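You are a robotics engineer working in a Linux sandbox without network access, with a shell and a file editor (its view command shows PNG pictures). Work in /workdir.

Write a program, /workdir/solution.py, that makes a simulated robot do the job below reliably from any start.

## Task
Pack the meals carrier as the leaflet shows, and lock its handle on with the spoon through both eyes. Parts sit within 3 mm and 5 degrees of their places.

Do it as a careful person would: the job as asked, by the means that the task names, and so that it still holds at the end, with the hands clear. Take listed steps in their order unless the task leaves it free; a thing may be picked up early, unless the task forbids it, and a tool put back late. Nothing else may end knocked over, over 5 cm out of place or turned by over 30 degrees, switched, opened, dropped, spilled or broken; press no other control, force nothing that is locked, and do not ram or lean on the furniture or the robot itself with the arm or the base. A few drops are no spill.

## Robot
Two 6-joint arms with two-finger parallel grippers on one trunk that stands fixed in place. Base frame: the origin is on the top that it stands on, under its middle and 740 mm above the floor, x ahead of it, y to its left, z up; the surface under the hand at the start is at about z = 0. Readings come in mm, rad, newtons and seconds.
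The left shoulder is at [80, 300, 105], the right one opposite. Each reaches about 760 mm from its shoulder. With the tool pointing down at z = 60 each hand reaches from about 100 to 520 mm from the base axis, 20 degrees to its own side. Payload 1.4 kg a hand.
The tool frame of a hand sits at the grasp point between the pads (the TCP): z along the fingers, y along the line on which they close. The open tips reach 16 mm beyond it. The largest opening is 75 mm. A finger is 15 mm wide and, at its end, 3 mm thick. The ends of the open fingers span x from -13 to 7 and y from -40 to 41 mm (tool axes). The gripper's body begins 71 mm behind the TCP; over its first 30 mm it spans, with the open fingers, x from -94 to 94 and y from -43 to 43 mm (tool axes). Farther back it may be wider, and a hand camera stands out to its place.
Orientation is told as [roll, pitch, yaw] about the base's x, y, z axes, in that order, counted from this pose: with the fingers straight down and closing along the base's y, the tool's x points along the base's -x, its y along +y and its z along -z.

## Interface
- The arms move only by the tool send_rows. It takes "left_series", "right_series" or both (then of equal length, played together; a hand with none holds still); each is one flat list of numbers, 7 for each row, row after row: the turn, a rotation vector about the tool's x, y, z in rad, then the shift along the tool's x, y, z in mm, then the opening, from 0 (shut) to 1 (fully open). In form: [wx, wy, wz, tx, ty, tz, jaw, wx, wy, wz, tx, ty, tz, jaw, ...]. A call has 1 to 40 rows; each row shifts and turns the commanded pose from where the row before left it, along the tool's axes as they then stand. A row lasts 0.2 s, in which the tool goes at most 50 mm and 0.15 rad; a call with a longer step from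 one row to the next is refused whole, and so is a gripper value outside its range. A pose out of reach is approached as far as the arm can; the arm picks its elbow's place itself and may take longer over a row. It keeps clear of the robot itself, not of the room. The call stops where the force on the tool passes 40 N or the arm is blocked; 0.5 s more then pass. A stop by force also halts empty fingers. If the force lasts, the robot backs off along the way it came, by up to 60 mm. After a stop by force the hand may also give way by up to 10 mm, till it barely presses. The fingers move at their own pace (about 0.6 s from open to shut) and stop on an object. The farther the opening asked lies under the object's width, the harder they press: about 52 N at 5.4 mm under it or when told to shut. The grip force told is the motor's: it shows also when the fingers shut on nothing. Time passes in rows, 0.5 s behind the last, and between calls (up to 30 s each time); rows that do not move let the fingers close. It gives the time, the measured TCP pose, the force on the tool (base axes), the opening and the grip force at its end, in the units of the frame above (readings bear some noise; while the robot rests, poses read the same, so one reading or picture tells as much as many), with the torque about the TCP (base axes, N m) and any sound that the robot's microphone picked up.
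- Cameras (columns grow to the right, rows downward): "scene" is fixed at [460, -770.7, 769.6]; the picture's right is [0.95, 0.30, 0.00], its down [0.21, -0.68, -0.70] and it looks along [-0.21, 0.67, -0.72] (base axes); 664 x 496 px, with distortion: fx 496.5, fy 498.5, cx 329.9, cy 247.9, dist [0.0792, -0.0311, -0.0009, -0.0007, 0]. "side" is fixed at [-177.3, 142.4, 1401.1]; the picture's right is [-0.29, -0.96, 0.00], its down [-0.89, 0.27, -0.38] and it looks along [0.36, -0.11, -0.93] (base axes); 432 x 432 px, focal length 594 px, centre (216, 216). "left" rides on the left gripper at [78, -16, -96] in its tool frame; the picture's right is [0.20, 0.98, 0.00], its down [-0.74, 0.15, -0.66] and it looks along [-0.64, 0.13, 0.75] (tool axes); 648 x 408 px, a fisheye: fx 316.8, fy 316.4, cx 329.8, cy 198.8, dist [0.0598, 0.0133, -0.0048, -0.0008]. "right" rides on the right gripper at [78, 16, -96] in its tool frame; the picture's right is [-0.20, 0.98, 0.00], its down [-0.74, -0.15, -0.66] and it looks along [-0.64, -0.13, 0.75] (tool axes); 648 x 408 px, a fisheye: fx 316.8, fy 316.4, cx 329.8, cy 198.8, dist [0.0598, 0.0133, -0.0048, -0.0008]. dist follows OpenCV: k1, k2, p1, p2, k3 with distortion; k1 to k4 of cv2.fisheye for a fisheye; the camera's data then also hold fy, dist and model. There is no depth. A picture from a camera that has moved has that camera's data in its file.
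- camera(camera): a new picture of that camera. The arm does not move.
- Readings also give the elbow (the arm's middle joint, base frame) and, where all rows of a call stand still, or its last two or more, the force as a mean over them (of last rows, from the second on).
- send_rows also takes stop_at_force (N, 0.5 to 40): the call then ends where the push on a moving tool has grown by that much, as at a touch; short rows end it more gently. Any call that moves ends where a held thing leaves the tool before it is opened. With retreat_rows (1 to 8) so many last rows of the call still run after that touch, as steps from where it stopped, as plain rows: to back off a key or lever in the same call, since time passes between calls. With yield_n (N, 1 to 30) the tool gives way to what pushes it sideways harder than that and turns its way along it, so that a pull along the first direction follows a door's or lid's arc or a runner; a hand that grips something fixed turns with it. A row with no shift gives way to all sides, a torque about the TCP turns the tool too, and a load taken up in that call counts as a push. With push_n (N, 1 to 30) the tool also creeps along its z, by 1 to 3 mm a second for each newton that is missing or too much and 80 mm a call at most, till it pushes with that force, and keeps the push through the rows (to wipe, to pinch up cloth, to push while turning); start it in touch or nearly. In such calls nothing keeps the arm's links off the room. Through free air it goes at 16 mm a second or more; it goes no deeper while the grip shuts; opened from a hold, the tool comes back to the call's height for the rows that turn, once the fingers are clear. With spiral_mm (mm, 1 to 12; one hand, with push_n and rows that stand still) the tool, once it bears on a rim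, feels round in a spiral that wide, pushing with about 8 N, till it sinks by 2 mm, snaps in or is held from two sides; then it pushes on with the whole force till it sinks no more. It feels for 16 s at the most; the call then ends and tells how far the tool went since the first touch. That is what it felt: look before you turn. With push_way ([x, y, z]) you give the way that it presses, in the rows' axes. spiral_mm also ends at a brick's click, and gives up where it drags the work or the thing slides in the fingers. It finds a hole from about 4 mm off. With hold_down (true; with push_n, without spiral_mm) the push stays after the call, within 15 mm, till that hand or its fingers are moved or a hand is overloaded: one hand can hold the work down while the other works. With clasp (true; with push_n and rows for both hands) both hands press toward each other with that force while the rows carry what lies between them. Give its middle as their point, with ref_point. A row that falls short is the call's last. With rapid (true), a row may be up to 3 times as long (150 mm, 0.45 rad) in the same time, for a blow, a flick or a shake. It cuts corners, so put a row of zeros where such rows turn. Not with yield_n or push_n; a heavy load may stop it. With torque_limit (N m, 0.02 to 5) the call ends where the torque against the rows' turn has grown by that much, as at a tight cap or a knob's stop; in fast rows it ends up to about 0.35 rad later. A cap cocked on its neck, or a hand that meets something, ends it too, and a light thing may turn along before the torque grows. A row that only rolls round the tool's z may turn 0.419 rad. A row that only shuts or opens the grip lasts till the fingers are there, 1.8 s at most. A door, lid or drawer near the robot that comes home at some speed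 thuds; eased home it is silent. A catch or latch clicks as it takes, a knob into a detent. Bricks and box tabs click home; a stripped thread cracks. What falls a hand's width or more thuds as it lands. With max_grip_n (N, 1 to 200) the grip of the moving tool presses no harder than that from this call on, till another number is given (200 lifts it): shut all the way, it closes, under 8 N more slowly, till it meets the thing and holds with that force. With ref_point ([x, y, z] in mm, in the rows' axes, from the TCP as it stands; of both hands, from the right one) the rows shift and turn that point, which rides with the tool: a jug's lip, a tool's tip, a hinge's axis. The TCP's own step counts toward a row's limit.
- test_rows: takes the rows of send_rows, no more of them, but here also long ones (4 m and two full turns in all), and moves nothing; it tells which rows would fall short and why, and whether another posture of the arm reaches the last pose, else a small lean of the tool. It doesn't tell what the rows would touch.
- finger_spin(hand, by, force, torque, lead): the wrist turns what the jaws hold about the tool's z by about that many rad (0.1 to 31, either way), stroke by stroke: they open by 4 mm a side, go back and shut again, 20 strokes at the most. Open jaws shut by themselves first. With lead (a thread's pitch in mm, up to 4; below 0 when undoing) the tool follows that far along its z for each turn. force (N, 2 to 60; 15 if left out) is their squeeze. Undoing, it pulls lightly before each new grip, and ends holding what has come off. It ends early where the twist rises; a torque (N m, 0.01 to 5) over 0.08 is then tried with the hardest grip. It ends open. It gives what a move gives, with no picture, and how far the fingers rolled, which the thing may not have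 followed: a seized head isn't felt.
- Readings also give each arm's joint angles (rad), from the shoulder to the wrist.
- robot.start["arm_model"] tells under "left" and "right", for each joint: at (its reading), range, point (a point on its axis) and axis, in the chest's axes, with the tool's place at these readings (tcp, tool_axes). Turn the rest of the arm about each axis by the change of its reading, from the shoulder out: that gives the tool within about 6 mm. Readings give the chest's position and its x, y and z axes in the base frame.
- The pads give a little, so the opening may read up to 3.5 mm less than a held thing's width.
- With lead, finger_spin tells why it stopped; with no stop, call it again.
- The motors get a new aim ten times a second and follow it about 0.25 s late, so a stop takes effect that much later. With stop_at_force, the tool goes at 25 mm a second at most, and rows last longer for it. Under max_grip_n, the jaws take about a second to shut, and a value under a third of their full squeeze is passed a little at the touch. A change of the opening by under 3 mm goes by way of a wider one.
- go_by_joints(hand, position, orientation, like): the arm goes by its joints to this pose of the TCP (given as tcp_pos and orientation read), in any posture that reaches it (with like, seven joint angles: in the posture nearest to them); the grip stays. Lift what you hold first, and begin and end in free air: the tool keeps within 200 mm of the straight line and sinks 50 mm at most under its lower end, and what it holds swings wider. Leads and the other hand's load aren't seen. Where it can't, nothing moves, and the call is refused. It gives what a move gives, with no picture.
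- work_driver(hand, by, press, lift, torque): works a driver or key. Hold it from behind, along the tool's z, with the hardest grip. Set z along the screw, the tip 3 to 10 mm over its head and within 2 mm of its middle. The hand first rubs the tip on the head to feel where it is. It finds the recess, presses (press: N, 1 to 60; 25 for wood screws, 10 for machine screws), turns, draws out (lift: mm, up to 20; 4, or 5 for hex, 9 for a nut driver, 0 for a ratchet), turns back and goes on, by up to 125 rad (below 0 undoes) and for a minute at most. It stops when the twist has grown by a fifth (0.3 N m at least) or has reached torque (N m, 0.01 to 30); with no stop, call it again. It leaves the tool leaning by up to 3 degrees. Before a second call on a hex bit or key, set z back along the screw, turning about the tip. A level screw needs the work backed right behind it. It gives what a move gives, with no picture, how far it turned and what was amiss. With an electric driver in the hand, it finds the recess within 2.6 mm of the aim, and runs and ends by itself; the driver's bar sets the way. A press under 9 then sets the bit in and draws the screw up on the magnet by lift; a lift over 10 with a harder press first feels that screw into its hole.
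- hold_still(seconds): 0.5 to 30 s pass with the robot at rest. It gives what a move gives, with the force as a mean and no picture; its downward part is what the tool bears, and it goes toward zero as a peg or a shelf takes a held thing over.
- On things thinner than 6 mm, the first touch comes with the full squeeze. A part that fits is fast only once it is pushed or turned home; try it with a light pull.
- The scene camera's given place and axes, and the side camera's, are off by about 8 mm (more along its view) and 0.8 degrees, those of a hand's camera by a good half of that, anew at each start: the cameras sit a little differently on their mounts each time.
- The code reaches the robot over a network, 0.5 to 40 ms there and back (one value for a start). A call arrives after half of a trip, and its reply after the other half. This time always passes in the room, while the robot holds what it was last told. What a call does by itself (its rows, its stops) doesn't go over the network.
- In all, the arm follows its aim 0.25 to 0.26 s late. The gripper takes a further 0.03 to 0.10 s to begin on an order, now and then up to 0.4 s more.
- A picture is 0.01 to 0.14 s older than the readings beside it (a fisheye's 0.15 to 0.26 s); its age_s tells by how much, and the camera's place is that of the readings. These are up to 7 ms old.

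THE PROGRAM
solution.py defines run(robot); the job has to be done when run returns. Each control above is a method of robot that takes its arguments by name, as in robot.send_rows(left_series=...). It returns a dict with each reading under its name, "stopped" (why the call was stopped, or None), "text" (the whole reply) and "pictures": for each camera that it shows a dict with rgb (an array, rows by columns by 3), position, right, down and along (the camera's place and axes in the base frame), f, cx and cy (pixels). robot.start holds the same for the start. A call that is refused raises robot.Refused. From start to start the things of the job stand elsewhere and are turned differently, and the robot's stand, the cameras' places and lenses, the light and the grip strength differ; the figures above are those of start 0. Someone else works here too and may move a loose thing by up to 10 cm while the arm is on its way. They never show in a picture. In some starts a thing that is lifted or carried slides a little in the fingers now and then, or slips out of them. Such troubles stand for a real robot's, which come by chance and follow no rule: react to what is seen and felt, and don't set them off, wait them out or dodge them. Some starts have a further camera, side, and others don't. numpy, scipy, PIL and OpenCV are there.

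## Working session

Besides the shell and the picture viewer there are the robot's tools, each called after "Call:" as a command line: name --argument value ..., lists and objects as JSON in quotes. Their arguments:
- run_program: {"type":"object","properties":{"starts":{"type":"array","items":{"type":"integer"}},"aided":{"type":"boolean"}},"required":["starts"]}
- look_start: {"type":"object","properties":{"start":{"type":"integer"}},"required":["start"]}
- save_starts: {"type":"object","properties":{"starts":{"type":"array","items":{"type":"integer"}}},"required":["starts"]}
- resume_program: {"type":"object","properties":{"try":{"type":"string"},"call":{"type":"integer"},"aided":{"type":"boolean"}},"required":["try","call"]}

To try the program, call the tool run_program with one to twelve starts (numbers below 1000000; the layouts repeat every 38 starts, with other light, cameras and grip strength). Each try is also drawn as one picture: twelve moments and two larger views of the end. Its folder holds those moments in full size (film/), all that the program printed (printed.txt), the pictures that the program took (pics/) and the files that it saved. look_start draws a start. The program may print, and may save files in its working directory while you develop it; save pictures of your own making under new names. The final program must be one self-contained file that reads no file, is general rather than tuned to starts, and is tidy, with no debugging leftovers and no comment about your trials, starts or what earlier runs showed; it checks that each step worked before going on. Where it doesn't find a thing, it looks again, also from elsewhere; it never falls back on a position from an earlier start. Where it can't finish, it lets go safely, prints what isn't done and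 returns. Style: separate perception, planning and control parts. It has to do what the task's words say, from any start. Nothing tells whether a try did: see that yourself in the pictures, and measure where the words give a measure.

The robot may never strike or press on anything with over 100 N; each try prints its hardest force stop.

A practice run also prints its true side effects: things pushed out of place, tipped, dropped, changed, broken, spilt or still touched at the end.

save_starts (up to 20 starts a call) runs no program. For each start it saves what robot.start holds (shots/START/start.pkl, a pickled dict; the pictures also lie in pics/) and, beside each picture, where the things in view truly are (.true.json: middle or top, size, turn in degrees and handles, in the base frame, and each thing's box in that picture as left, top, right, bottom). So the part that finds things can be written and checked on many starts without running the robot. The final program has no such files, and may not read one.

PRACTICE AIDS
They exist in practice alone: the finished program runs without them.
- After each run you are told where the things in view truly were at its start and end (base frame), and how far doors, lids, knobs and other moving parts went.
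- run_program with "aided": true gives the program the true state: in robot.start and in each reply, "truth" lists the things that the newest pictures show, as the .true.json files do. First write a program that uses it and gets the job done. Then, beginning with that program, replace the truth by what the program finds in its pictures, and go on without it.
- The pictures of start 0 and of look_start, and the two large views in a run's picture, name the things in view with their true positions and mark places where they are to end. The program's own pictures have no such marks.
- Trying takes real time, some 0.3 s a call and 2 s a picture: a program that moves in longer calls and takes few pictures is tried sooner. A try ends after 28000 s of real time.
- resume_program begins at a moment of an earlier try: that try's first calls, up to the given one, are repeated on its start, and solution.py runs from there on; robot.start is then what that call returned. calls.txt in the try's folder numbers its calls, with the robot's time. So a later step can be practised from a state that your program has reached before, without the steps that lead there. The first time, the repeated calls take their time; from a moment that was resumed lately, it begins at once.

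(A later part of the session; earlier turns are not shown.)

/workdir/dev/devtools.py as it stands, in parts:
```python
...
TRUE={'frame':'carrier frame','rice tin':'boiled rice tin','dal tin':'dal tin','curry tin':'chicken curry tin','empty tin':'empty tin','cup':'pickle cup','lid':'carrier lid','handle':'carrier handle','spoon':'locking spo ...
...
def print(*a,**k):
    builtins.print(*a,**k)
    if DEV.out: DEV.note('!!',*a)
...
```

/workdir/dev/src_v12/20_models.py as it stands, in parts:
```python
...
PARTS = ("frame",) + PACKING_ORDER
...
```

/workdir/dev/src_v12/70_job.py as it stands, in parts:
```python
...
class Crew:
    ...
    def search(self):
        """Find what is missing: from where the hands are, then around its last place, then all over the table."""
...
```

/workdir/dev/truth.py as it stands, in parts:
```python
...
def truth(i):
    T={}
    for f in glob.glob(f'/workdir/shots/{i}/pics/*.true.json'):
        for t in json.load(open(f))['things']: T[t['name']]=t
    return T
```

Call:
run_program --starts '[184,185,186,187,188,189,190,191,192,193,194,297]' --aided true

```text
start 184: the program ran to its end; ended at 1063 s after 784 calls; force stops 0; side effects: none; picture: runs/029_start184/film.png
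truly, at the start (base frame, mm): carrier frame middle [188.0, 99.0, 110.0], turned -72.0 degrees; boiled rice tin middle [188.0, 274.0, 24.0], turned -96.0 degrees; dal tin middle [186.0, -128.0, 24.0], turned 108.0 degrees; chicken curry tin middle [326.0, 405.0, 24.0], turned 88.0 degrees; empty tin middle [326.0, -365.0, 24.0], turned -117.0 degrees; pickle cup middle [623.0, -202.0, 14.0], turned 164.0 degrees; carrier lid middle [528.0, 439.0, 12.0], turned -36.0 degrees; carrier handle middle [388.0, 182.0, 30.0], turned 174.0 degrees; locking spoon middle [405.0, -168.0, 24.0], turned -103.0 degrees; spoon rest middle [405.0, -166.0, 12.0], turned -103.0 degrees; leaflet middle [613.0, 113.0, 133.0], turned -92.0 degrees; dough roll middle [170.0, -640.0, 37.0], turned -90.0 degrees; steel saucer middle [170.0, -640.0, 6.0], turned -90.0 degrees
truly, at the end (base frame, mm): carrier frame middle [311.0, 69.0, 110.0], turned -133.0 degrees; boiled rice tin middle [312.0, 69.0, 29.0], turned -96.0 degrees; dal tin middle [313.0, 68.0, 71.0], turned 75.0 degrees; chicken curry tin middle [312.0, 68.0, 113.0], turned 75.0 degrees; empty tin middle [311.0, 69.0, 155.0], turned -39.0 degrees; pickle cup middle [312.0, 70.0, 149.0], turned -159.0 degrees; carrier lid middle [312.0, 68.0, 185.0], turned -123.0 degrees; carrier handle middle [311.0, 69.0, 227.0], turned -133.0 degrees; locking spoon middle [299.0, 55.0, 201.0], turned -133.0 degrees; spoon rest middle [405.0, -166.0, 12.0], turned -103.0 degrees; leaflet middle [613.0, 113.0, 133.0], turned -92.0 degrees
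REPLY t=132.1 stopped in row 11 (right hand): the held thing left the tool; the commanded pose is now the measured one {'stopped in row 11 (right hand)': 'the held thing left the tool; the commanded pose is now the measured one'}
Setback: the right arm stopped: stopped in row 11 (right hand): the held thing left the tool; the commanded pose is now the measured one
REPLY t=288.5 stopped in row 2 (right hand): the held thing left the tool; the commanded pose is now the measured one {'stopped in row 2 (right hand)': 'the held thing left the tool; the commanded pose is now the measured one'}
Setback: the right arm stopped: stopped in row 2 (right hand): the held thing left the tool; the commanded pose is now the measured one
REPLY t=756.0 stopped in row 2 (left hand): the held thing left the tool; the commanded pose is now the measured one {'stopped in row 2 (left hand)': 'the held thing left the tool; the commanded pose is now the measured one'}
Setback: the left arm stopped: stopped in row 2 (left hand): the held thing left the tool; the commanded pose is now the measured one
Setback: the handle does not show where it should be
The carrier is packed and locked.
END t=1063 real 1987 cpu 261 pics 200 calls 784

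start 185: the program ran to its end; ended at 842 s after 627 calls; force stops 0; side effects: none; picture: runs/029_start185/film.png
truly, at the start (base frame, mm): carrier frame middle [414.0, 198.0, 110.0], turned -93.0 degrees; boiled rice tin middle [282.0, 40.0, 24.0], turned 105.0 degrees; dal tin middle [181.0, -182.0, 24.0], turned 86.0 degrees; chicken curry tin middle [265.0, 291.0, 24.0], turned 102.0 degrees; empty tin middle [291.0, -387.0, 24.0], turned -89.0 degrees; pickle cup middle [319.0, -202.0, 14.0], turned -80.0 degrees; carrier lid middle [455.0, 378.0, 12.0], turned -44.0 degrees; carrier handle middle [440.0, -24.0, 30.0], turned -59.0 degrees; locking spoon middle [461.0, -282.0, 24.0], turned -94.0 degrees; spoon rest middle [462.0, -280.0, 12.0], turned -94.0 degrees; leaflet middle [647.0, -42.0, 133.0], turned -86.0 degrees
truly, at the end (base frame, mm): carrier frame middle [450.0, 128.0, 110.0], turned -107.0 degrees; boiled rice tin middle [451.0, 129.0, 29.0], turned 78.0 degrees; dal tin middle [452.0, 128.0, 71.0], turned 111.0 degrees; chicken curry tin middle [451.0, 128.0, 113.0], turned 6.0 degrees; empty tin middle [452.0, 128.0, 155.0], turned -8.0 degrees; pickle cup middle [453.0, 127.0, 149.0], turned -27.0 degrees; carrier lid middle [451.0, 127.0, 185.0], turned -72.0 degrees; carrier handle middle [451.0, 129.0, 227.0], turned -107.0 degrees; locking spoon middle [443.0, 110.0, 201.0], turned -107.0 degrees; spoon rest middle [462.0, -280.0, 12.0], turned -94.0 degrees
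The carrier is packed and locked.
END t=842 real 1679 cpu 211 pics 153 calls 627

start 186: the program ran to its end; ended at 748 s after 560 calls; force stops 0; side effects: none; picture: runs/029_start186/film.png
truly, at the start (base frame, mm): carrier frame middle [185.0, 80.0, 110.0], turned -108.0 degrees; boiled rice tin middle [228.0, 246.0, 24.0], turned -99.0 degrees; dal tin middle [328.0, -79.0, 24.0], turned 88.0 degrees; chicken curry tin middle [290.0, 428.0, 24.0], turned 137.0 degrees; empty tin middle [151.0, -112.0, 24.0], turned 9.0 degrees; pickle cup middle [331.0, 40.0, 14.0], turned -150.0 degrees; carrier lid middle [585.0, 441.0, 12.0], turned 101.0 degrees; carrier handle middle [419.0, 218.0, 30.0], turned -74.0 degrees; locking spoon middle [380.0, -251.0, 24.0], turned -66.0 degrees; spoon rest middle [380.0, -249.0, 12.0], turned -66.0 degrees; leaflet middle [632.0, 127.0, 133.0], turned -97.0 degrees; dough roll middle [170.0, -640.0, 37.0], turned -90.0 degrees; steel saucer middle [170.0, -640.0, 6.0], turned -90.0 degrees
truly, at the end (base frame, mm): carrier frame middle [185.0, 80.0, 110.0], turned -108.0 degrees; boiled rice tin middle [185.0, 80.0, 29.0], turned -68.0 degrees; dal tin middle [185.0, 80.0, 71.0], turned 120.0 degrees; chicken curry tin middle [186.0, 80.0, 113.0], turned -2.0 degrees; empty tin middle [186.0, 81.0, 155.0], turned 1.0 degrees; pickle cup middle [185.0, 81.0, 149.0], turned -138.0 degrees; carrier lid middle [185.0, 80.0, 185.0], turned 53.0 degrees; carrier handle middle [186.0, 79.0, 227.0], turned -108.0 degrees; locking spoon middle [179.0, 62.0, 201.0], turned -108.0 degrees; spoon rest middle [380.0, -249.0, 12.0], turned -66.0 degrees; leaflet middle [632.0, 127.0, 133.0], turned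 -97.0 degrees
The carrier is packed and locked.
END t=748 real 1540 cpu 197 pics 134 calls 560

start 187: the program ran to its end; ended at 1046 s after 712 calls; force stops 0; side effects: none; picture: runs/029_start187/film.png
truly, at the start (base frame, mm): carrier frame middle [237.0, 7.0, 110.0], turned 39.0 degrees; boiled rice tin middle [197.0, 180.0, 24.0], turned -82.0 degrees; dal tin middle [219.0, -211.0, 24.0], turned 143.0 degrees; chicken curry tin middle [315.0, 370.0, 24.0], turned -83.0 degrees; empty tin middle [333.0, -434.0, 24.0], turned 137.0 degrees; pickle cup middle [390.0, -107.0, 14.0], turned -52.0 degrees; carrier lid middle [471.0, 310.0, 12.0], turned -1.0 degrees; carrier handle middle [414.0, 72.0, 30.0], turned 103.0 degrees; locking spoon middle [446.0, -280.0, 24.0], turned -94.0 degrees; spoon rest middle [446.0, -278.0, 12.0], turned -94.0 degrees; leaflet middle [620.0, -77.0, 133.0], turned -82.0 degrees
truly, at the end (base frame, mm): carrier frame middle [249.0, 137.0, 110.0], turned 73.0 degrees; boiled rice tin middle [249.0, 137.0, 29.0], turned -10.0 degrees; dal tin middle [250.0, 137.0, 71.0], turned 156.0 degrees; chicken curry tin middle [249.0, 137.0, 113.0], turned 158.0 degrees; empty tin middle [249.0, 137.0, 155.0], turned -100.0 degrees; pickle cup middle [250.0, 137.0, 149.0], turned -30.0 degrees; carrier lid middle [249.0, 136.0, 185.0], turned -19.0 degrees; carrier handle middle [249.0, 137.0, 227.0], turned 72.0 degrees; locking spoon middle [243.0, 118.0, 201.0], turned -108.0 degrees; spoon rest middle [446.0, -279.0, 12.0], turned -94.0 degrees; leaflet middle [620.0, -77.0, 133.0], turned -82.0 degrees
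Setback: the frame has moved
Setback: the frame has moved
The carrier is packed and locked.
END t=1046 real 2007 cpu 280 pics 174 calls 712

start 188: the program ran to its end; ended at 892 s after 666 calls; force stops 0; side effects: none; picture: runs/029_start188/film.png
truly, at the start (base frame, mm): carrier frame middle [370.0, -53.0, 110.0], turned -11.0 degrees; boiled rice tin middle [124.0, 130.0, 24.0], turned 61.0 degrees; dal tin middle [147.0, -158.0, 24.0], turned 179.0 degrees; chicken curry tin middle [230.0, 351.0, 24.0], turned 66.0 degrees; empty tin middle [231.0, -308.0, 24.0], turned -156.0 degrees; pickle cup middle [185.0, -4.0, 14.0], turned 30.0 degrees; carrier lid middle [485.0, 301.0, 12.0], turned -36.0 degrees; carrier handle middle [324.0, 126.0, 30.0], turned 125.0 degrees; locking spoon middle [375.0, -333.0, 24.0], turned -104.0 degrees; spoon rest middle [376.0, -331.0, 12.0], turned -104.0 degrees; leaflet middle [606.0, -83.0, 133.0], turned -88.0 degrees
truly, at the end (base frame, mm): carrier frame middle [301.0, 101.0, 110.0], turned 65.0 degrees; boiled rice tin middle [302.0, 101.0, 29.0], turned -25.0 degrees; dal tin middle [302.0, 101.0, 71.0], turned -147.0 degrees; chicken curry tin middle [302.0, 101.0, 113.0], turned -48.0 degrees; empty tin middle [302.0, 101.0, 155.0], turned -71.0 degrees; pickle cup middle [303.0, 101.0, 149.0], turned 75.0 degrees; carrier lid middle [303.0, 101.0, 185.0], turned -61.0 degrees; carrier handle middle [301.0, 102.0, 227.0], turned 64.0 degrees; locking spoon middle [293.0, 83.0, 201.0], turned -114.0 degrees; spoon rest middle [376.0, -331.0, 12.0], turned -104.0 degrees; leaflet middle [606.0, -83.0, 133.0], turned -88.0 degrees
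The carrier is packed and locked.
END t=892 real 1715 cpu 195 pics 160 calls 666

start 189: the program ran to its end; ended at 828 s after 625 calls; force stops 0; side effects: none; picture: runs/029_start189/film.png
truly, at the start (base frame, mm): carrier frame middle [227.0, 69.0, 110.0], turned 24.0 degrees; boiled rice tin middle [196.0, 274.0, 24.0], turned -103.0 degrees; dal tin middle [208.0, -100.0, 24.0], turned -171.0 degrees; chicken curry tin middle [310.0, 458.0, 24.0], turned -12.0 degrees; empty tin middle [313.0, -323.0, 24.0], turned 179.0 degrees; pickle cup middle [367.0, -47.0, 14.0], turned 49.0 degrees; carrier lid middle [519.0, 411.0, 12.0], turned 49.0 degrees; carrier handle middle [449.0, 196.0, 30.0], turned -91.0 degrees; locking spoon middle [430.0, -204.0, 24.0], turned -107.0 degrees; spoon rest middle [430.0, -202.0, 12.0], turned -107.0 degrees; leaflet middle [627.0, 10.0, 133.0], turned -82.0 degrees; dough roll middle [170.0, -640.0, 37.0], turned -90.0 degrees; steel saucer middle [170.0, -640.0, 6.0], turned -90.0 degrees
truly, at the end (base frame, mm): carrier frame middle [311.0, 88.0, 110.0], turned 63.0 degrees; boiled rice tin middle [311.0, 89.0, 29.0], turned 110.0 degrees; dal tin middle [312.0, 88.0, 71.0], turned -158.0 degrees; chicken curry tin middle [311.0, 88.0, 113.0], turned -117.0 degrees; empty tin middle [311.0, 88.0, 155.0], turned -128.0 degrees; pickle cup middle [312.0, 88.0, 149.0], turned 22.0 degrees; carrier lid middle [312.0, 88.0, 185.0], turned 12.0 degrees; carrier handle middle [311.0, 87.0, 227.0], turned -117.0 degrees; locking spoon middle [303.0, 72.0, 201.0], turned -117.0 degrees; spoon rest middle [430.0, -202.0, 12.0], turned -107.0 degrees
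The carrier is packed and locked.
END t=828 real 1519 cpu 166 pics 150 calls 625

start 190: the program ran to its end; ended at 859 s after 654 calls; force stops 0; side effects: none; picture: runs/029_start190/film.png
truly, at the start (base frame, mm): carrier frame middle [371.0, -35.0, 110.0], turned 102.0 degrees; boiled rice tin middle [214.0, 61.0, 24.0], turned -127.0 degrees; dal tin middle [121.0, -113.0, 24.0], turned -22.0 degrees; chicken curry tin middle [224.0, 294.0, 24.0], turned -15.0 degrees; empty tin middle [338.0, -280.0, 24.0], turned -126.0 degrees; pickle cup middle [319.0, -446.0, 14.0], turned 176.0 degrees; carrier lid middle [549.0, 278.0, 12.0], turned 17.0 degrees; carrier handle middle [403.0, 197.0, 30.0], turned 65.0 degrees; locking spoon middle [459.0, -272.0, 24.0], turned -86.0 degrees; spoon rest middle [459.0, -270.0, 12.0], turned -86.0 degrees; leaflet middle [630.0, -40.0, 133.0], turned -90.0 degrees
truly, at the end (base frame, mm): carrier frame middle [373.0, 18.0, 110.0], turned 66.0 degrees; boiled rice tin middle [374.0, 19.0, 29.0], turned 148.0 degrees; dal tin middle [373.0, 18.0, 71.0], turned 13.0 degrees; chicken curry tin middle [373.0, 17.0, 113.0], turned -108.0 degrees; empty tin middle [373.0, 16.0, 155.0], turned -81.0 degrees; carrier lid middle [374.0, 17.0, 185.0], turned -8.0 degrees; carrier handle middle [372.0, 17.0, 227.0], turned 66.0 degrees; locking spoon middle [365.0, 1.0, 201.0], turned -114.0 degrees; spoon rest middle [459.0, -270.0, 12.0], turned -86.0 degrees
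Setback: the curry tin has moved
The carrier is packed and locked.
END t=859 real 1624 cpu 176 pics 164 calls 654

start 191: the program ran to its end; ended at 881 s after 693 calls; force stops 0; side effects: none; picture: runs/029_start191/film.png
truly, at the start (base frame, mm): carrier frame middle [180.0, 26.0, 110.0], turned 91.0 degrees; boiled rice tin middle [215.0, 178.0, 24.0], turned 148.0 degrees; dal tin middle [283.0, -133.0, 24.0], turned 118.0 degrees; chicken curry tin middle [337.0, 398.0, 24.0], turned 114.0 degrees; empty tin middle [293.0, -356.0, 24.0], turned 169.0 degrees; pickle cup middle [352.0, 61.0, 14.0], turned 14.0 degrees; carrier lid middle [532.0, 424.0, 12.0], turned -85.0 degrees; carrier handle middle [396.0, 232.0, 30.0], turned -94.0 degrees; locking spoon middle [453.0, -152.0, 24.0], turned -99.0 degrees; spoon rest middle [454.0, -150.0, 12.0], turned -99.0 degrees; leaflet middle [631.0, 61.0, 133.0], turned -87.0 degrees; dough roll middle [170.0, -640.0, 37.0], turned -90.0 degrees; steel saucer middle [170.0, -640.0, 6.0], turned -90.0 degrees
truly, at the end (base frame, mm): carrier frame middle [372.0, 32.0, 110.0], turned 53.0 degrees; boiled rice tin middle [372.0, 33.0, 29.0], turned 90.0 degrees; dal tin middle [373.0, 33.0, 71.0], turned 141.0 degrees; chicken curry tin middle [372.0, 32.0, 113.0], turned 9.0 degrees; empty tin middle [373.0, 32.0, 155.0], turned -139.0 degrees; pickle cup middle [373.0, 31.0, 149.0], turned 16.0 degrees; carrier lid middle [372.0, 31.0, 185.0], turned -133.0 degrees; carrier handle middle [372.0, 31.0, 227.0], turned -127.0 degrees; locking spoon middle [359.0, 16.0, 201.0], turned -127.0 degrees; spoon rest middle [454.0, -150.0, 12.0], turned -99.0 degrees
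The carrier is packed and locked.
END t=881 real 1652 cpu 192 pics 171 calls 693

start 192: the program ran to its end; ended at 852 s after 600 calls; force stops 0; side effects: none; picture: runs/029_start192/film.png
truly, at the start (base frame, mm): carrier frame middle [273.0, 127.0, 110.0], turned -177.0 degrees; boiled rice tin middle [289.0, 277.0, 24.0], turned -86.0 degrees; dal tin middle [132.0, -43.0, 24.0], turned -157.0 degrees; chicken curry tin middle [418.0, 299.0, 24.0], turned 6.0 degrees; empty tin middle [293.0, -207.0, 24.0], turned -86.0 degrees; pickle cup middle [301.0, -69.0, 14.0], turned -142.0 degrees; carrier lid middle [352.0, 544.0, 12.0], turned 22.0 degrees; carrier handle middle [441.0, 145.0, 30.0], turned -74.0 degrees; locking spoon middle [434.0, -180.0, 24.0], turned -96.0 degrees; spoon rest middle [435.0, -178.0, 12.0], turned -96.0 degrees; leaflet middle [650.0, 38.0, 133.0], turned -88.0 degrees; dough roll middle [170.0, -640.0, 37.0], turned -90.0 degrees; steel saucer middle [170.0, -640.0, 6.0], turned -90.0 degrees
truly, at the end (base frame, mm): carrier frame middle [181.0, 139.0, 110.0], turned -100.0 degrees; boiled rice tin middle [181.0, 139.0, 29.0], turned -6.0 degrees; dal tin middle [180.0, 139.0, 71.0], turned -126.0 degrees; chicken curry tin middle [181.0, 138.0, 113.0], turned -94.0 degrees; empty tin middle [181.0, 139.0, 155.0], turned -35.0 degrees; pickle cup middle [180.0, 138.0, 149.0], turned -111.0 degrees; carrier lid middle [181.0, 138.0, 185.0], turned -87.0 degrees; carrier handle middle [181.0, 137.0, 227.0], turned -99.0 degrees; locking spoon middle [178.0, 120.0, 201.0], turned -100.0 degrees; spoon rest middle [435.0, -179.0, 12.0], turned -96.0 degrees
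The carrier is packed and locked.
END t=852 real 1669 cpu 219 pics 147 calls 600

start 193: the program ran to its end; ended at 849 s after 650 calls; force stops 0; side effects: none; picture: runs/029_start193/film.png
truly, at the start (base frame, mm): carrier frame middle [270.0, -27.0, 110.0], turned -178.0 degrees; boiled rice tin middle [195.0, 126.0, 24.0], turned 44.0 degrees; dal tin middle [293.0, -238.0, 24.0], turned 141.0 degrees; chicken curry tin middle [306.0, 336.0, 24.0], turned -160.0 degrees; empty tin middle [274.0, -451.0, 24.0], turned 27.0 degrees; pickle cup middle [422.0, 75.0, 14.0], turned 61.0 degrees; carrier lid middle [569.0, 246.0, 12.0], turned -53.0 degrees; carrier handle middle [326.0, 129.0, 30.0], turned -93.0 degrees; locking spoon middle [455.0, -272.0, 24.0], turned -98.0 degrees; spoon rest middle [455.0, -271.0, 12.0], turned -98.0 degrees; leaflet middle [630.0, -95.0, 133.0], turned -99.0 degrees
truly, at the end (base frame, mm): carrier frame middle [420.0, -60.0, 110.0], turned -140.0 degrees; boiled rice tin middle [420.0, -61.0, 29.0], turned -7.0 degrees; dal tin middle [420.0, -61.0, 71.0], turned 170.0 degrees; chicken curry tin middle [420.0, -61.0, 113.0], turned -155.0 degrees; empty tin middle [420.0, -60.0, 155.0], turned 96.0 degrees; pickle cup middle [419.0, -60.0, 149.0], turned 72.0 degrees; carrier lid middle [420.0, -61.0, 185.0], turned -93.0 degrees; carrier handle middle [422.0, -61.0, 227.0], turned -140.0 degrees; locking spoon middle [405.0, -72.0, 201.0], turned -140.0 degrees; spoon rest middle [455.0, -271.0, 12.0], turned -98.0 degrees; leaflet middle [630.0, -95.0, 133.0], turned -99.0 degrees
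The carrier is packed and locked.
END t=849 real 1664 cpu 197 pics 159 calls 650

start 194: the program ran to its end; ended at 808 s after 605 calls; force stops 0; side effects: none; picture: runs/029_start194/film.png
truly, at the start (base frame, mm): carrier frame middle [209.0, 116.0, 110.0], turned 106.0 degrees; boiled rice tin middle [345.0, 310.0, 24.0], turned 58.0 degrees; dal tin middle [180.0, -63.0, 24.0], turned -83.0 degrees; chicken curry tin middle [258.0, 516.0, 24.0], turned 35.0 degrees; empty tin middle [250.0, -232.0, 24.0], turned -94.0 degrees; pickle cup middle [381.0, -313.0, 14.0], turned -89.0 degrees; carrier lid middle [560.0, 346.0, 12.0], turned 125.0 degrees; carrier handle middle [425.0, 115.0, 30.0], turned 135.0 degrees; locking spoon middle [436.0, -107.0, 24.0], turned -127.0 degrees; spoon rest middle [437.0, -105.0, 12.0], turned -127.0 degrees; leaflet middle [642.0, 5.0, 133.0], turned -88.0 degrees
truly, at the end (base frame, mm): carrier frame middle [231.0, 111.0, 110.0], turned 74.0 degrees; boiled rice tin middle [233.0, 111.0, 29.0], turned -48.0 degrees; dal tin middle [232.0, 111.0, 71.0], turned -69.0 degrees; chicken curry tin middle [231.0, 111.0, 113.0], turned -80.0 degrees; empty tin middle [231.0, 112.0, 155.0], turned -49.0 degrees; pickle cup middle [231.0, 112.0, 149.0], turned -25.0 degrees; carrier lid middle [232.0, 112.0, 185.0], turned 99.0 degrees; carrier handle middle [232.0, 110.0, 227.0], turned 74.0 degrees; locking spoon middle [226.0, 93.0, 201.0], turned -106.0 degrees; spoon rest middle [437.0, -105.0, 12.0], turned -127.0 degrees
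The carrier is packed and locked.
END t=808 real 1509 cpu 171 pics 144 calls 605

start 297: the program ran to its end; ended at 1078 s after 714 calls; force stops 0; side effects: none; picture: runs/029_start297/film.png
truly, at the start (base frame, mm): carrier frame middle [183.0, 339.0, 111.0], turned 161.0 degrees; boiled rice tin middle [148.0, 479.0, 24.0], turned -106.0 degrees; dal tin middle [124.0, 132.0, 24.0], turned 146.0 degrees; chicken curry tin middle [310.0, 638.0, 24.0], turned 169.0 degrees; empty tin middle [171.0, -60.0, 24.0], turned 14.0 degrees; pickle cup middle [345.0, 255.0, 14.0], turned 38.0 degrees; carrier lid middle [517.0, 579.0, 12.0], turned -93.0 degrees; carrier handle middle [386.0, 386.0, 30.0], turned -120.0 degrees; locking spoon middle [455.0, 85.0, 24.0], turned -66.0 degrees; dough roll middle [170.0, -440.0, 37.0], turned -90.0 degrees; steel saucer middle [170.0, -440.0, 6.0], turned -90.0 degrees; spoon rest middle [454.0, 87.0, 12.0], turned -66.0 degrees; slotted die middle [20.0, -467.0, 28.0], turned -90.0 degrees; die rest middle [20.0, -510.0, 13.0], turned -90.0 degrees
truly, at the end (base frame, mm): carrier frame middle [311.0, 58.0, 110.0], turned 75.0 degrees; boiled rice tin middle [313.0, 58.0, 29.0], turned 101.0 degrees; dal tin middle [313.0, 58.0, 71.0], turned 101.0 degrees; chicken curry tin middle [312.0, 57.0, 113.0], turned 46.0 degrees; empty tin middle [312.0, 58.0, 155.0], turned 18.0 degrees; pickle cup middle [312.0, 57.0, 149.0], turned 23.0 degrees; carrier lid middle [312.0, 57.0, 185.0], turned -138.0 degrees; carrier handle middle [312.0, 57.0, 227.0], turned -105.0 degrees; locking spoon middle [306.0, 39.0, 201.0], turned -105.0 degrees; dough roll middle [170.0, -440.0, 37.0],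 turned -90.0 degrees; steel saucer middle [170.0, -440.0, 6.0], turned -90.0 degrees; leaflet middle [657.0, 281.0, 133.0], turned -95.0 degrees; spoon rest middle [454.0, 87.0, 12.0], turned -66.0 degrees
The carrier is packed and locked.
END t=1078 real 2222 cpu 384 pics 181 calls 714
```

```bash
cd /workdir; grep SEATED runs/029_start190/trace.txt | cut -c1-140; grep -B14 "has moved" runs/029_start187/trace.txt | grep "frame\|ERRAND" | cut -c1-150; cat dev/seatstat.py
```

```text
 274 SEATED rice tin 0.38 [1.1 -0.3 5.0 | 0.1 -0.1 y-150.1] true [ 0.4 -0.9 29. ] 0 [373.0, 18.0, 110.0] 66.0
 346 SEATED dal tin 0.05 [0.1 0.1 47.0 | -0.1 -0.1 y-30.0] true [ 0.  0. 71.] 0 [373.0, 18.0, 110.0] 66.0
 424 SEATED curry tin 0.08 [-0.2 -0.1 89.1 | 0.1 -0.1 y-160.1] true [ -0.9  -0.4 113. ] 0 [373.0, 18.0, 110.0] 66.0
 498 SEATED empty tin 0.51 [-1.5 -0.4 131.3 | -0.0 -0.1 y-20.0] true [ -1.8  -0.8 155. ] 0 [373.0, 18.0, 110.0] 66.0
 577 SEATED cup 0.56 [0.4 -0.2 136.5 | -0.4 -0.2 y30.1] true [  0.4  -0.9 150. ] 0 [373.0, 18.0, 110.0] 66.0
 638 SEATED lid 0.49 [-0.9 -1.2 173.5 | 0.0 0.0 y-90.0] true [ -0.5  -1.3 185. ] 0 [373.0, 18.0, 110.0] 66.0
 696 SEATED handle 0.37 [-0.9 0.6 197.5 | 0.1 -0.2 y0.1] true [ -1.3   0.5 227. ] 0 [373.0, 18.0, 110.0] 66.0
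 852 SEATED spoon 0.35 [-18.1 0.6 178.0 | -0.0 -0.0 y-179.7] true [-18.8   0.4 201. ] 0 [373.0, 18.0, 110.0] 66.0
 100 FOUND frame(237,8,38)~2 rice (198,181,0)~2 dal t(217,-210,0)~1 curry(318,371,0)~4 empty(330,-433,0)~3 cup(390,-106,0)~0 lid(473,310,0)~3 handl(41
 100 layout tot 9.3 frame(230,50,69) [0.1 1.8 1.  0.6 0.1 2.8 0.8 1.3 2.7]
 100 ERRAND frame [230.0 50.0 0.0 | 0.0 0.0 y69.8]
 138    #14 l frame     n80 sup 0.79 z0.5 d 1.1/0.2 W[237.4 8.4 0.0 | 0.0 0.0 y38.9] 
 142    #15 l frame     n119 sup 0.67 z5.2 d 31.9/3.4 W[229.4 -20.7 -0.2 | 0.0 -0.0 y35.6] DIST1.0
 142 !! Setback: the frame has moved
 145 layout tot 10.1 frame(240,50,68) [0.3 1.8 0.6 0.7 0.1 2.9 0.6 2.1 2.6]
 145 ERRAND frame [240.0 50.0 0.0 | 0.0 0.0 y68.5]
 177    #16 l frame     n103 sup 0.79 z4.0 d 25.3/1.1 W[241.7 -41.0 -0.0 | 0.1 -0.0 y34.5] DIST1.0
 177 !! Setback: the frame has moved
import re,glob,sys,numpy as np
np.set_printoptions(precision=1,suppress=True)
R={}
for f in sorted(glob.glob('/workdir/runs/%03d_*/trace.txt'%int(sys.argv[1]))):
    last={};g=None
    for l in open(f):
        m=re.search(r'#\d+ . (\w+).*? n\d+ .*\d \[([^|]*)\|',l)
        if m: last[m[1]]=np.array(m[2].split(),float)
        if ' gate ' in l: g=dict(last)
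        m=re.search(r'held \[([^|]*)\|',l)
        if m: h=np.array(m[1].split(),float)
        m=re.search(r'SEATED (\w+).*?\[([^|]*)\|',l)
        if m and g: R.setdefault('tin' if m[1] in 'rice dal curry empty' else m[1],[]).append((g[m[1]][:2],h[:2],np.array(m[2].split(),float)[:2]));g=None
for k,v in R.items():
    v=np.array(v);n=lambda x:np.percentile(np.linalg.norm(x,axis=1),[50,90,100])
    print(k,len(v),'gate',n(v[:,0]),'gate->held',n(v[:,1]-v[:,0]),'held->end',n(v[:,2]-v[:,1]),'held',n(v[:,1]),'end',n(v[:,2]))
```

```bash
cd /workdir && cat > dev/finalstat.py <<'E'
import re,glob,sys,numpy as np
np.set_printoptions(precision=1,suppress=True)
R={}
for f in sorted(glob.glob('/workdir/runs/0%s_*/trace.txt'%sys.argv[1])):
    last={}
    for l in open(f):
        m=re.search(r'SEATED (\w+).*?(\d\.\d\d) \[([^|]*)\|.*true \[([^\]]*)\]',l)
        if m: last[m[1]]=(float(m[2]),np.array(m[3].split(),float),np.array(m[4].split(),float),f.split('/')[-2])
    for k,v in last.items(): R.setdefault(k,[]).append(v)
    if 'cup' in last: R.setdefault('cup-tin',[]).append((0,last['cup'][1]-last['empty'][1],last['cup'][2]-last['empty'][2],last['cup'][3]))
for k,v in R.items():
    def off(p):
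        p=p[:2].copy()
        if k=='spoon': p[0]=abs(p[0])-19
        return np.linalg.norm(p)
    b=np.array([off(x[1]) for x in v]);t=np.array([off(x[2]) for x in v])
    print('%-8s'%k,len(v),'belief',np.percentile(b,[50,90,98,100]),'true(rounded)',np.percentile(t,[50,90,98,100]),[(v[i][3],round(b[i],1),round(t[i],1)) for i in np.argsort(-t)[:3]])
E
python dev/finalstat.py '2[5-9]' | sed 's/np.float64//g'; python dev/seatstat.py 29
```

```text
rice     58 belief [0.9 1.5 1.7 1.8] true(rounded) [1.  2.  2.3 2.3] [('028_start172', (1.4), (2.3)), ('028_start163', (1.4), (2.3)), ('025_start157', (1.4), (2.2))]
dal      58 belief [0.9 1.4 1.7 2. ] true(rounded) [1.  1.6 2.2 2.8] [('028_start168', (2.0), (2.8)), ('026_start161', (1.4), (2.3)), ('027_start171', (1.7), (2.2))]
curry    58 belief [0.9 1.5 2.  2.1] true(rounded) [1.  2.  2.2 2.3] [('026_start161', (2.0), (2.3)), ('026_start162', (1.5), (2.2)), ('026_start166', (1.5), (2.2))]
empty    58 belief [1.  1.4 1.7 2.4] true(rounded) [1.  1.4 2.  2. ] [('028_start172', (2.4), (2.0)), ('025_start160', (1.5), (2.0)), ('025_start159', (1.4), (2.0))]
cup      57 belief [1.1 1.6 1.9 2.1] true(rounded) [1.4 2.2 2.8 3.2] [('029_start185', (1.7), (3.2)), ('028_start182', (1.2), (2.8)), ('026_start163', (1.6), (2.3))]
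lid      55 belief [1.  1.5 2.  2.6] true(rounded) [  1.    2.1 105.  261.1] [('027_start176', (1.8), (261.1)), ('027_start174', (2.6), (113.9)), ('026_start161', (1.5), (2.3))]
handle   51 belief [ 0.9  1.3  1.5 10.8] true(rounded) [  1.    2.    2.3 451.5] [('027_start168', (10.8), (451.5)), ('029_start193', (1.5), (2.3)), ('029_start192', (1.0), (2.0))]
spoon    43 belief [0.8 1.5 1.8 1.8] true(rounded) [0.8 1.4 1.9 2.2] [('027_start170', (1.6), (2.2)), ('029_start191', (1.2), (1.8)), ('027_start172', (1.5), (1.6))]
cup-tin  57 belief [1.  1.8 2.1 2.2] true(rounded) [1.  2.  2.3 2.3] [('027_start173', (0.8), (2.3)), ('026_start163', (2.0), (2.3)), ('025_start160', (1.5), (2.2))]
tin 48 gate [0.9 1.6 2.3] gate->held [1.2 2.1 2.4] held->end [0.3 0.8 1.7] held [1.  1.5 1.8] end [0.8 1.5 1.7]
cup 12 gate [1.1 1.8 2.2] gate->held [0.9 1.6 1.6] held->end [0.4 0.9 1. ] held [1.2 1.6 1.6] end [1.1 1.7 2.1]
lid 12 gate [1.1 1.7 2. ] gate->held [1.2 1.9 2. ] held->end [0.2 0.4 0.5] held [0.7 1.6 1.7] end [0.9 1.5 1.5]
handle 12 gate [0.8 1.5 1.7] gate->held [0.7 1.9 2.2] held->end [0.1 0.7 1. ] held [1.1 1.4 1.4] end [1.1 1.5 1.5]
spoon 12 gate [26.7 28.2 28.4] gate->held [7.8 8.8 9. ] held->end [0.6 1.  1.7] held [19.3 20.2 20.4] end [19.2 19.7 20.1]
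```

```bash
cd /workdir && cat >> dev/finalstat.py <<'E'
np.set_printoptions(precision=2,suppress=True)
rng=np.random.default_rng(0);tot=0
for k,v in R.items():
    d=np.array([(x[2]-x[1])[:2]*(np.sign(x[1][0]) if k=='spoon' else 1) for x in v]);ok=np.abs(d).max(1)<4;d=d[ok]
    s=np.sqrt(np.maximum(0.01,(d**2).mean(0)-1/6))
    B=np.array([x[1][:2] for x in v])[ok]
    if k=='spoon': B[:,0]=np.abs(B[:,0])-19
    p=(np.linalg.norm(B[:,None]+rng.normal(size=(len(B),4000,2))*s,axis=2)>3).mean();tot+=p
    print(k,'mean',d.mean(0),'sigma',s,'P>3 %.4f'%p)
print(tot)
E
python dev/finalstat.py '2[5-9]' | tail -10
```

```text
rice mean [-0.06  0.28] sigma [0.98 1.12] P>3 0.0656
dal mean [-0.01  0.32] sigma [0.78 1.14] P>3 0.0424
curry mean [0.14 0.41] sigma [0.74 1.2 ] P>3 0.0635
empty mean [0.13 0.19] sigma [1.02 0.8 ] P>3 0.0338
cup mean [-0.07  0.13] sigma [0.99 1.34] P>3 0.1045
lid mean [0.26 0.47] sigma [1.09 1.13] P>3 0.0814
handle mean [0.01 0.41] sigma [0.77 0.99] P>3 0.0234
spoon mean [-0.15 -0.01] sigma [0.46 0.23] P>3 0.0004
cup-tin mean [-0.2   0.01] sigma [1.29 1.16] P>3 0.1294
0.5445118490135405
```

```bash
cd /workdir && python - <<'E'
s=open('dev/finalstat.py').read()
s=s.replace("    for k,v in last.items(): R","    if 'spoon' not in last: continue\n    sg=np.sign(last['spoon'][1][0]*last['spoon'][2][0])\n    for v in last.values(): v[2][:2]*=sg\n    for k,v in last.items(): R")
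open('dev/finalstat.py','w').write(s)
E
python dev/finalstat.py '2[5-9]' | tail -10
```

```text
rice mean [0.15 0.07] sigma [0.24 0.28] P>3 0.0000
dal mean [ 0.05 -0.03] sigma [0.12 0.3 ] P>3 0.0000
curry mean [0.07 0.05] sigma [0.23 0.29] P>3 0.0000
empty mean [ 0.18 -0.07] sigma [0.47 0.3 ] P>3 0.0001
cup mean [0.03 0.01] sigma [0.34 0.43] P>3 0.0005
lid mean [ 0.05 -0.05] sigma [0.1  0.24] P>3 0.0000
handle mean [ 0.14 -0.04] sigma [0.21 0.28] P>3 0.0000
spoon mean [-0.04  0.03] sigma [0.42 0.15] P>3 0.0002
cup-tin mean [-0.15  0.07] sigma [0.45 0.35] P>3 0.0014
0.0022093023255813954
```

View /workdir/runs/029_start187/film.png

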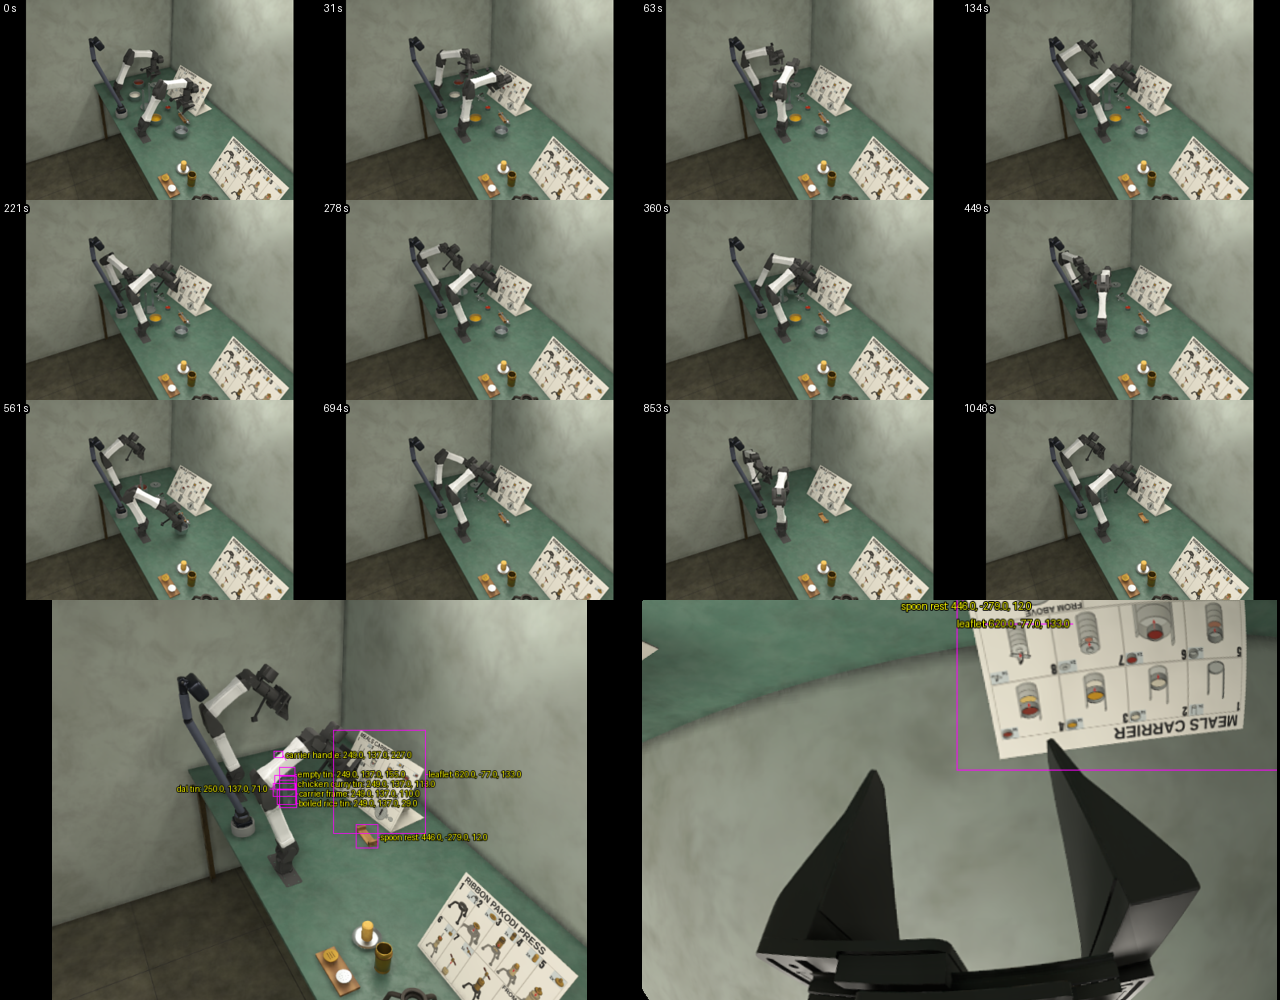

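```bash
cd /workdir && export OMP_NUM_THREADS=1 OPENBLAS_NUM_THREADS=1 && cat dev/truth.py; cat dev/sites.py; cat > dev/t.py <<'E'
exec(open('/workdir/dev/lib.py').read())
import re
Ls={}
for s in range(38):
    try: Ls[s]=truth(s)
    except Exception as e: print(s,e)
for n,k in TRUE.items():
    P=np.array([[*T[k]['centre'][:2],T[k]['yaw'],np.mean([T[TRUE[m]]['centre'][1] for m in PARTS if TRUE[m] in T])] for T in Ls.values() if k in T])
    P[:,1]-=P[:,3]
    print('%-10s'%n,len(P),'x',np.percentile(P[:,0],[0,10,50,90,100]).round(),'y',np.percentile(P[:,1],[0,10,50,90,100]).round(),'yaw',np.percentile(P[:,2],[0,10,50,90,100]).round())
print(np.sort(P[:,3]).round())
E
python dev/t.py
```

```text
import json,glob
def truth(i):
    T={}
    for f in glob.glob(f'/workdir/shots/{i}/pics/*.true.json'):
        for t in json.load(open(f))['things']: T[t['name']]=t
    return T
from lib import *
for i in eval(sys.argv[1]):
    T=truth(i)
    if 'leaflet' not in T: T['leaflet']=dict(centre=[657,281,133],yaw=-95)
    b=true_belief(T);DEV.sites=[];t=time.time();m=plan_layout(b)
    print(i,min(DEV.sites)[1],len(DEV.sites),'%.0fs'%(time.time()-t),flush=True);pickle.dump((b.__dict__,m),open('/tmp/layout%d.pkl'%i,'wb'))
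frame      38 x [150. 182. 234. 375. 437.] y [-72. -58. -12.  25. 217.] yaw [-179. -176.   -6.  145.  161.]
rice tin   38 x [124. 147. 226. 295. 384.] y [ 33. 102. 158. 198. 234.] yaw [-161. -108.  -47.  128.  178.]
dal tin    38 x [ 85. 133. 209. 320. 414.] y [-246. -226. -178.  -91.  -32.] yaw [-173. -166.  -12.  148.  180.]
curry tin  38 x [161. 177. 261. 318. 418.] y [192. 275. 342. 391. 440.] yaw [-176. -164.  -16.  152.  176.]
empty tin  38 x [151. 172. 284. 339. 357.] y [-449. -435. -387. -288. -201.] yaw [-178. -144.   20.  158.  179.]
cup        38 x [180. 234. 368. 446. 623.] y [-411. -277. -127.   21.   95.] yaw [-150.  -83.   42.  120.  179.]
lid        38 x [336. 390. 480. 565. 589.] y [254. 277. 333. 386. 445.] yaw [-173. -147.  -10.   88.  125.]
handle     38 x [324. 364. 418. 443. 453.] y [-78.  38. 114. 175. 232.] yaw [-178. -115.  -87.  128.  175.]
spoon      38 x [348. 381. 442. 460. 492.] y [-363. -321. -260. -209. -183.] yaw [-127. -107.  -94.  -76.  -63.]
rest       38 x [348. 381. 441. 460. 492.] y [-361. -320. -258. -207. -181.] yaw [-127. -107.  -94.  -76.  -63.]
leaflet    37 x [588. 607. 628. 650. 655.] y [-105.  -93.  -49.    7.   71.] yaw [-103.  -98.  -91.  -86.  -81.]
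[-151. -140. -117. -108.  -96.  -61.  -35.  -19.  -19.  -10.   -9.   -8.   -6.   -4.   -3.   -0.    5.    6.   21.   22.   34.   55.   56.   56.   60.   63.   72.   75.
   76.   82.   99.  112.  195.  206.  216.  228.  253.]
```

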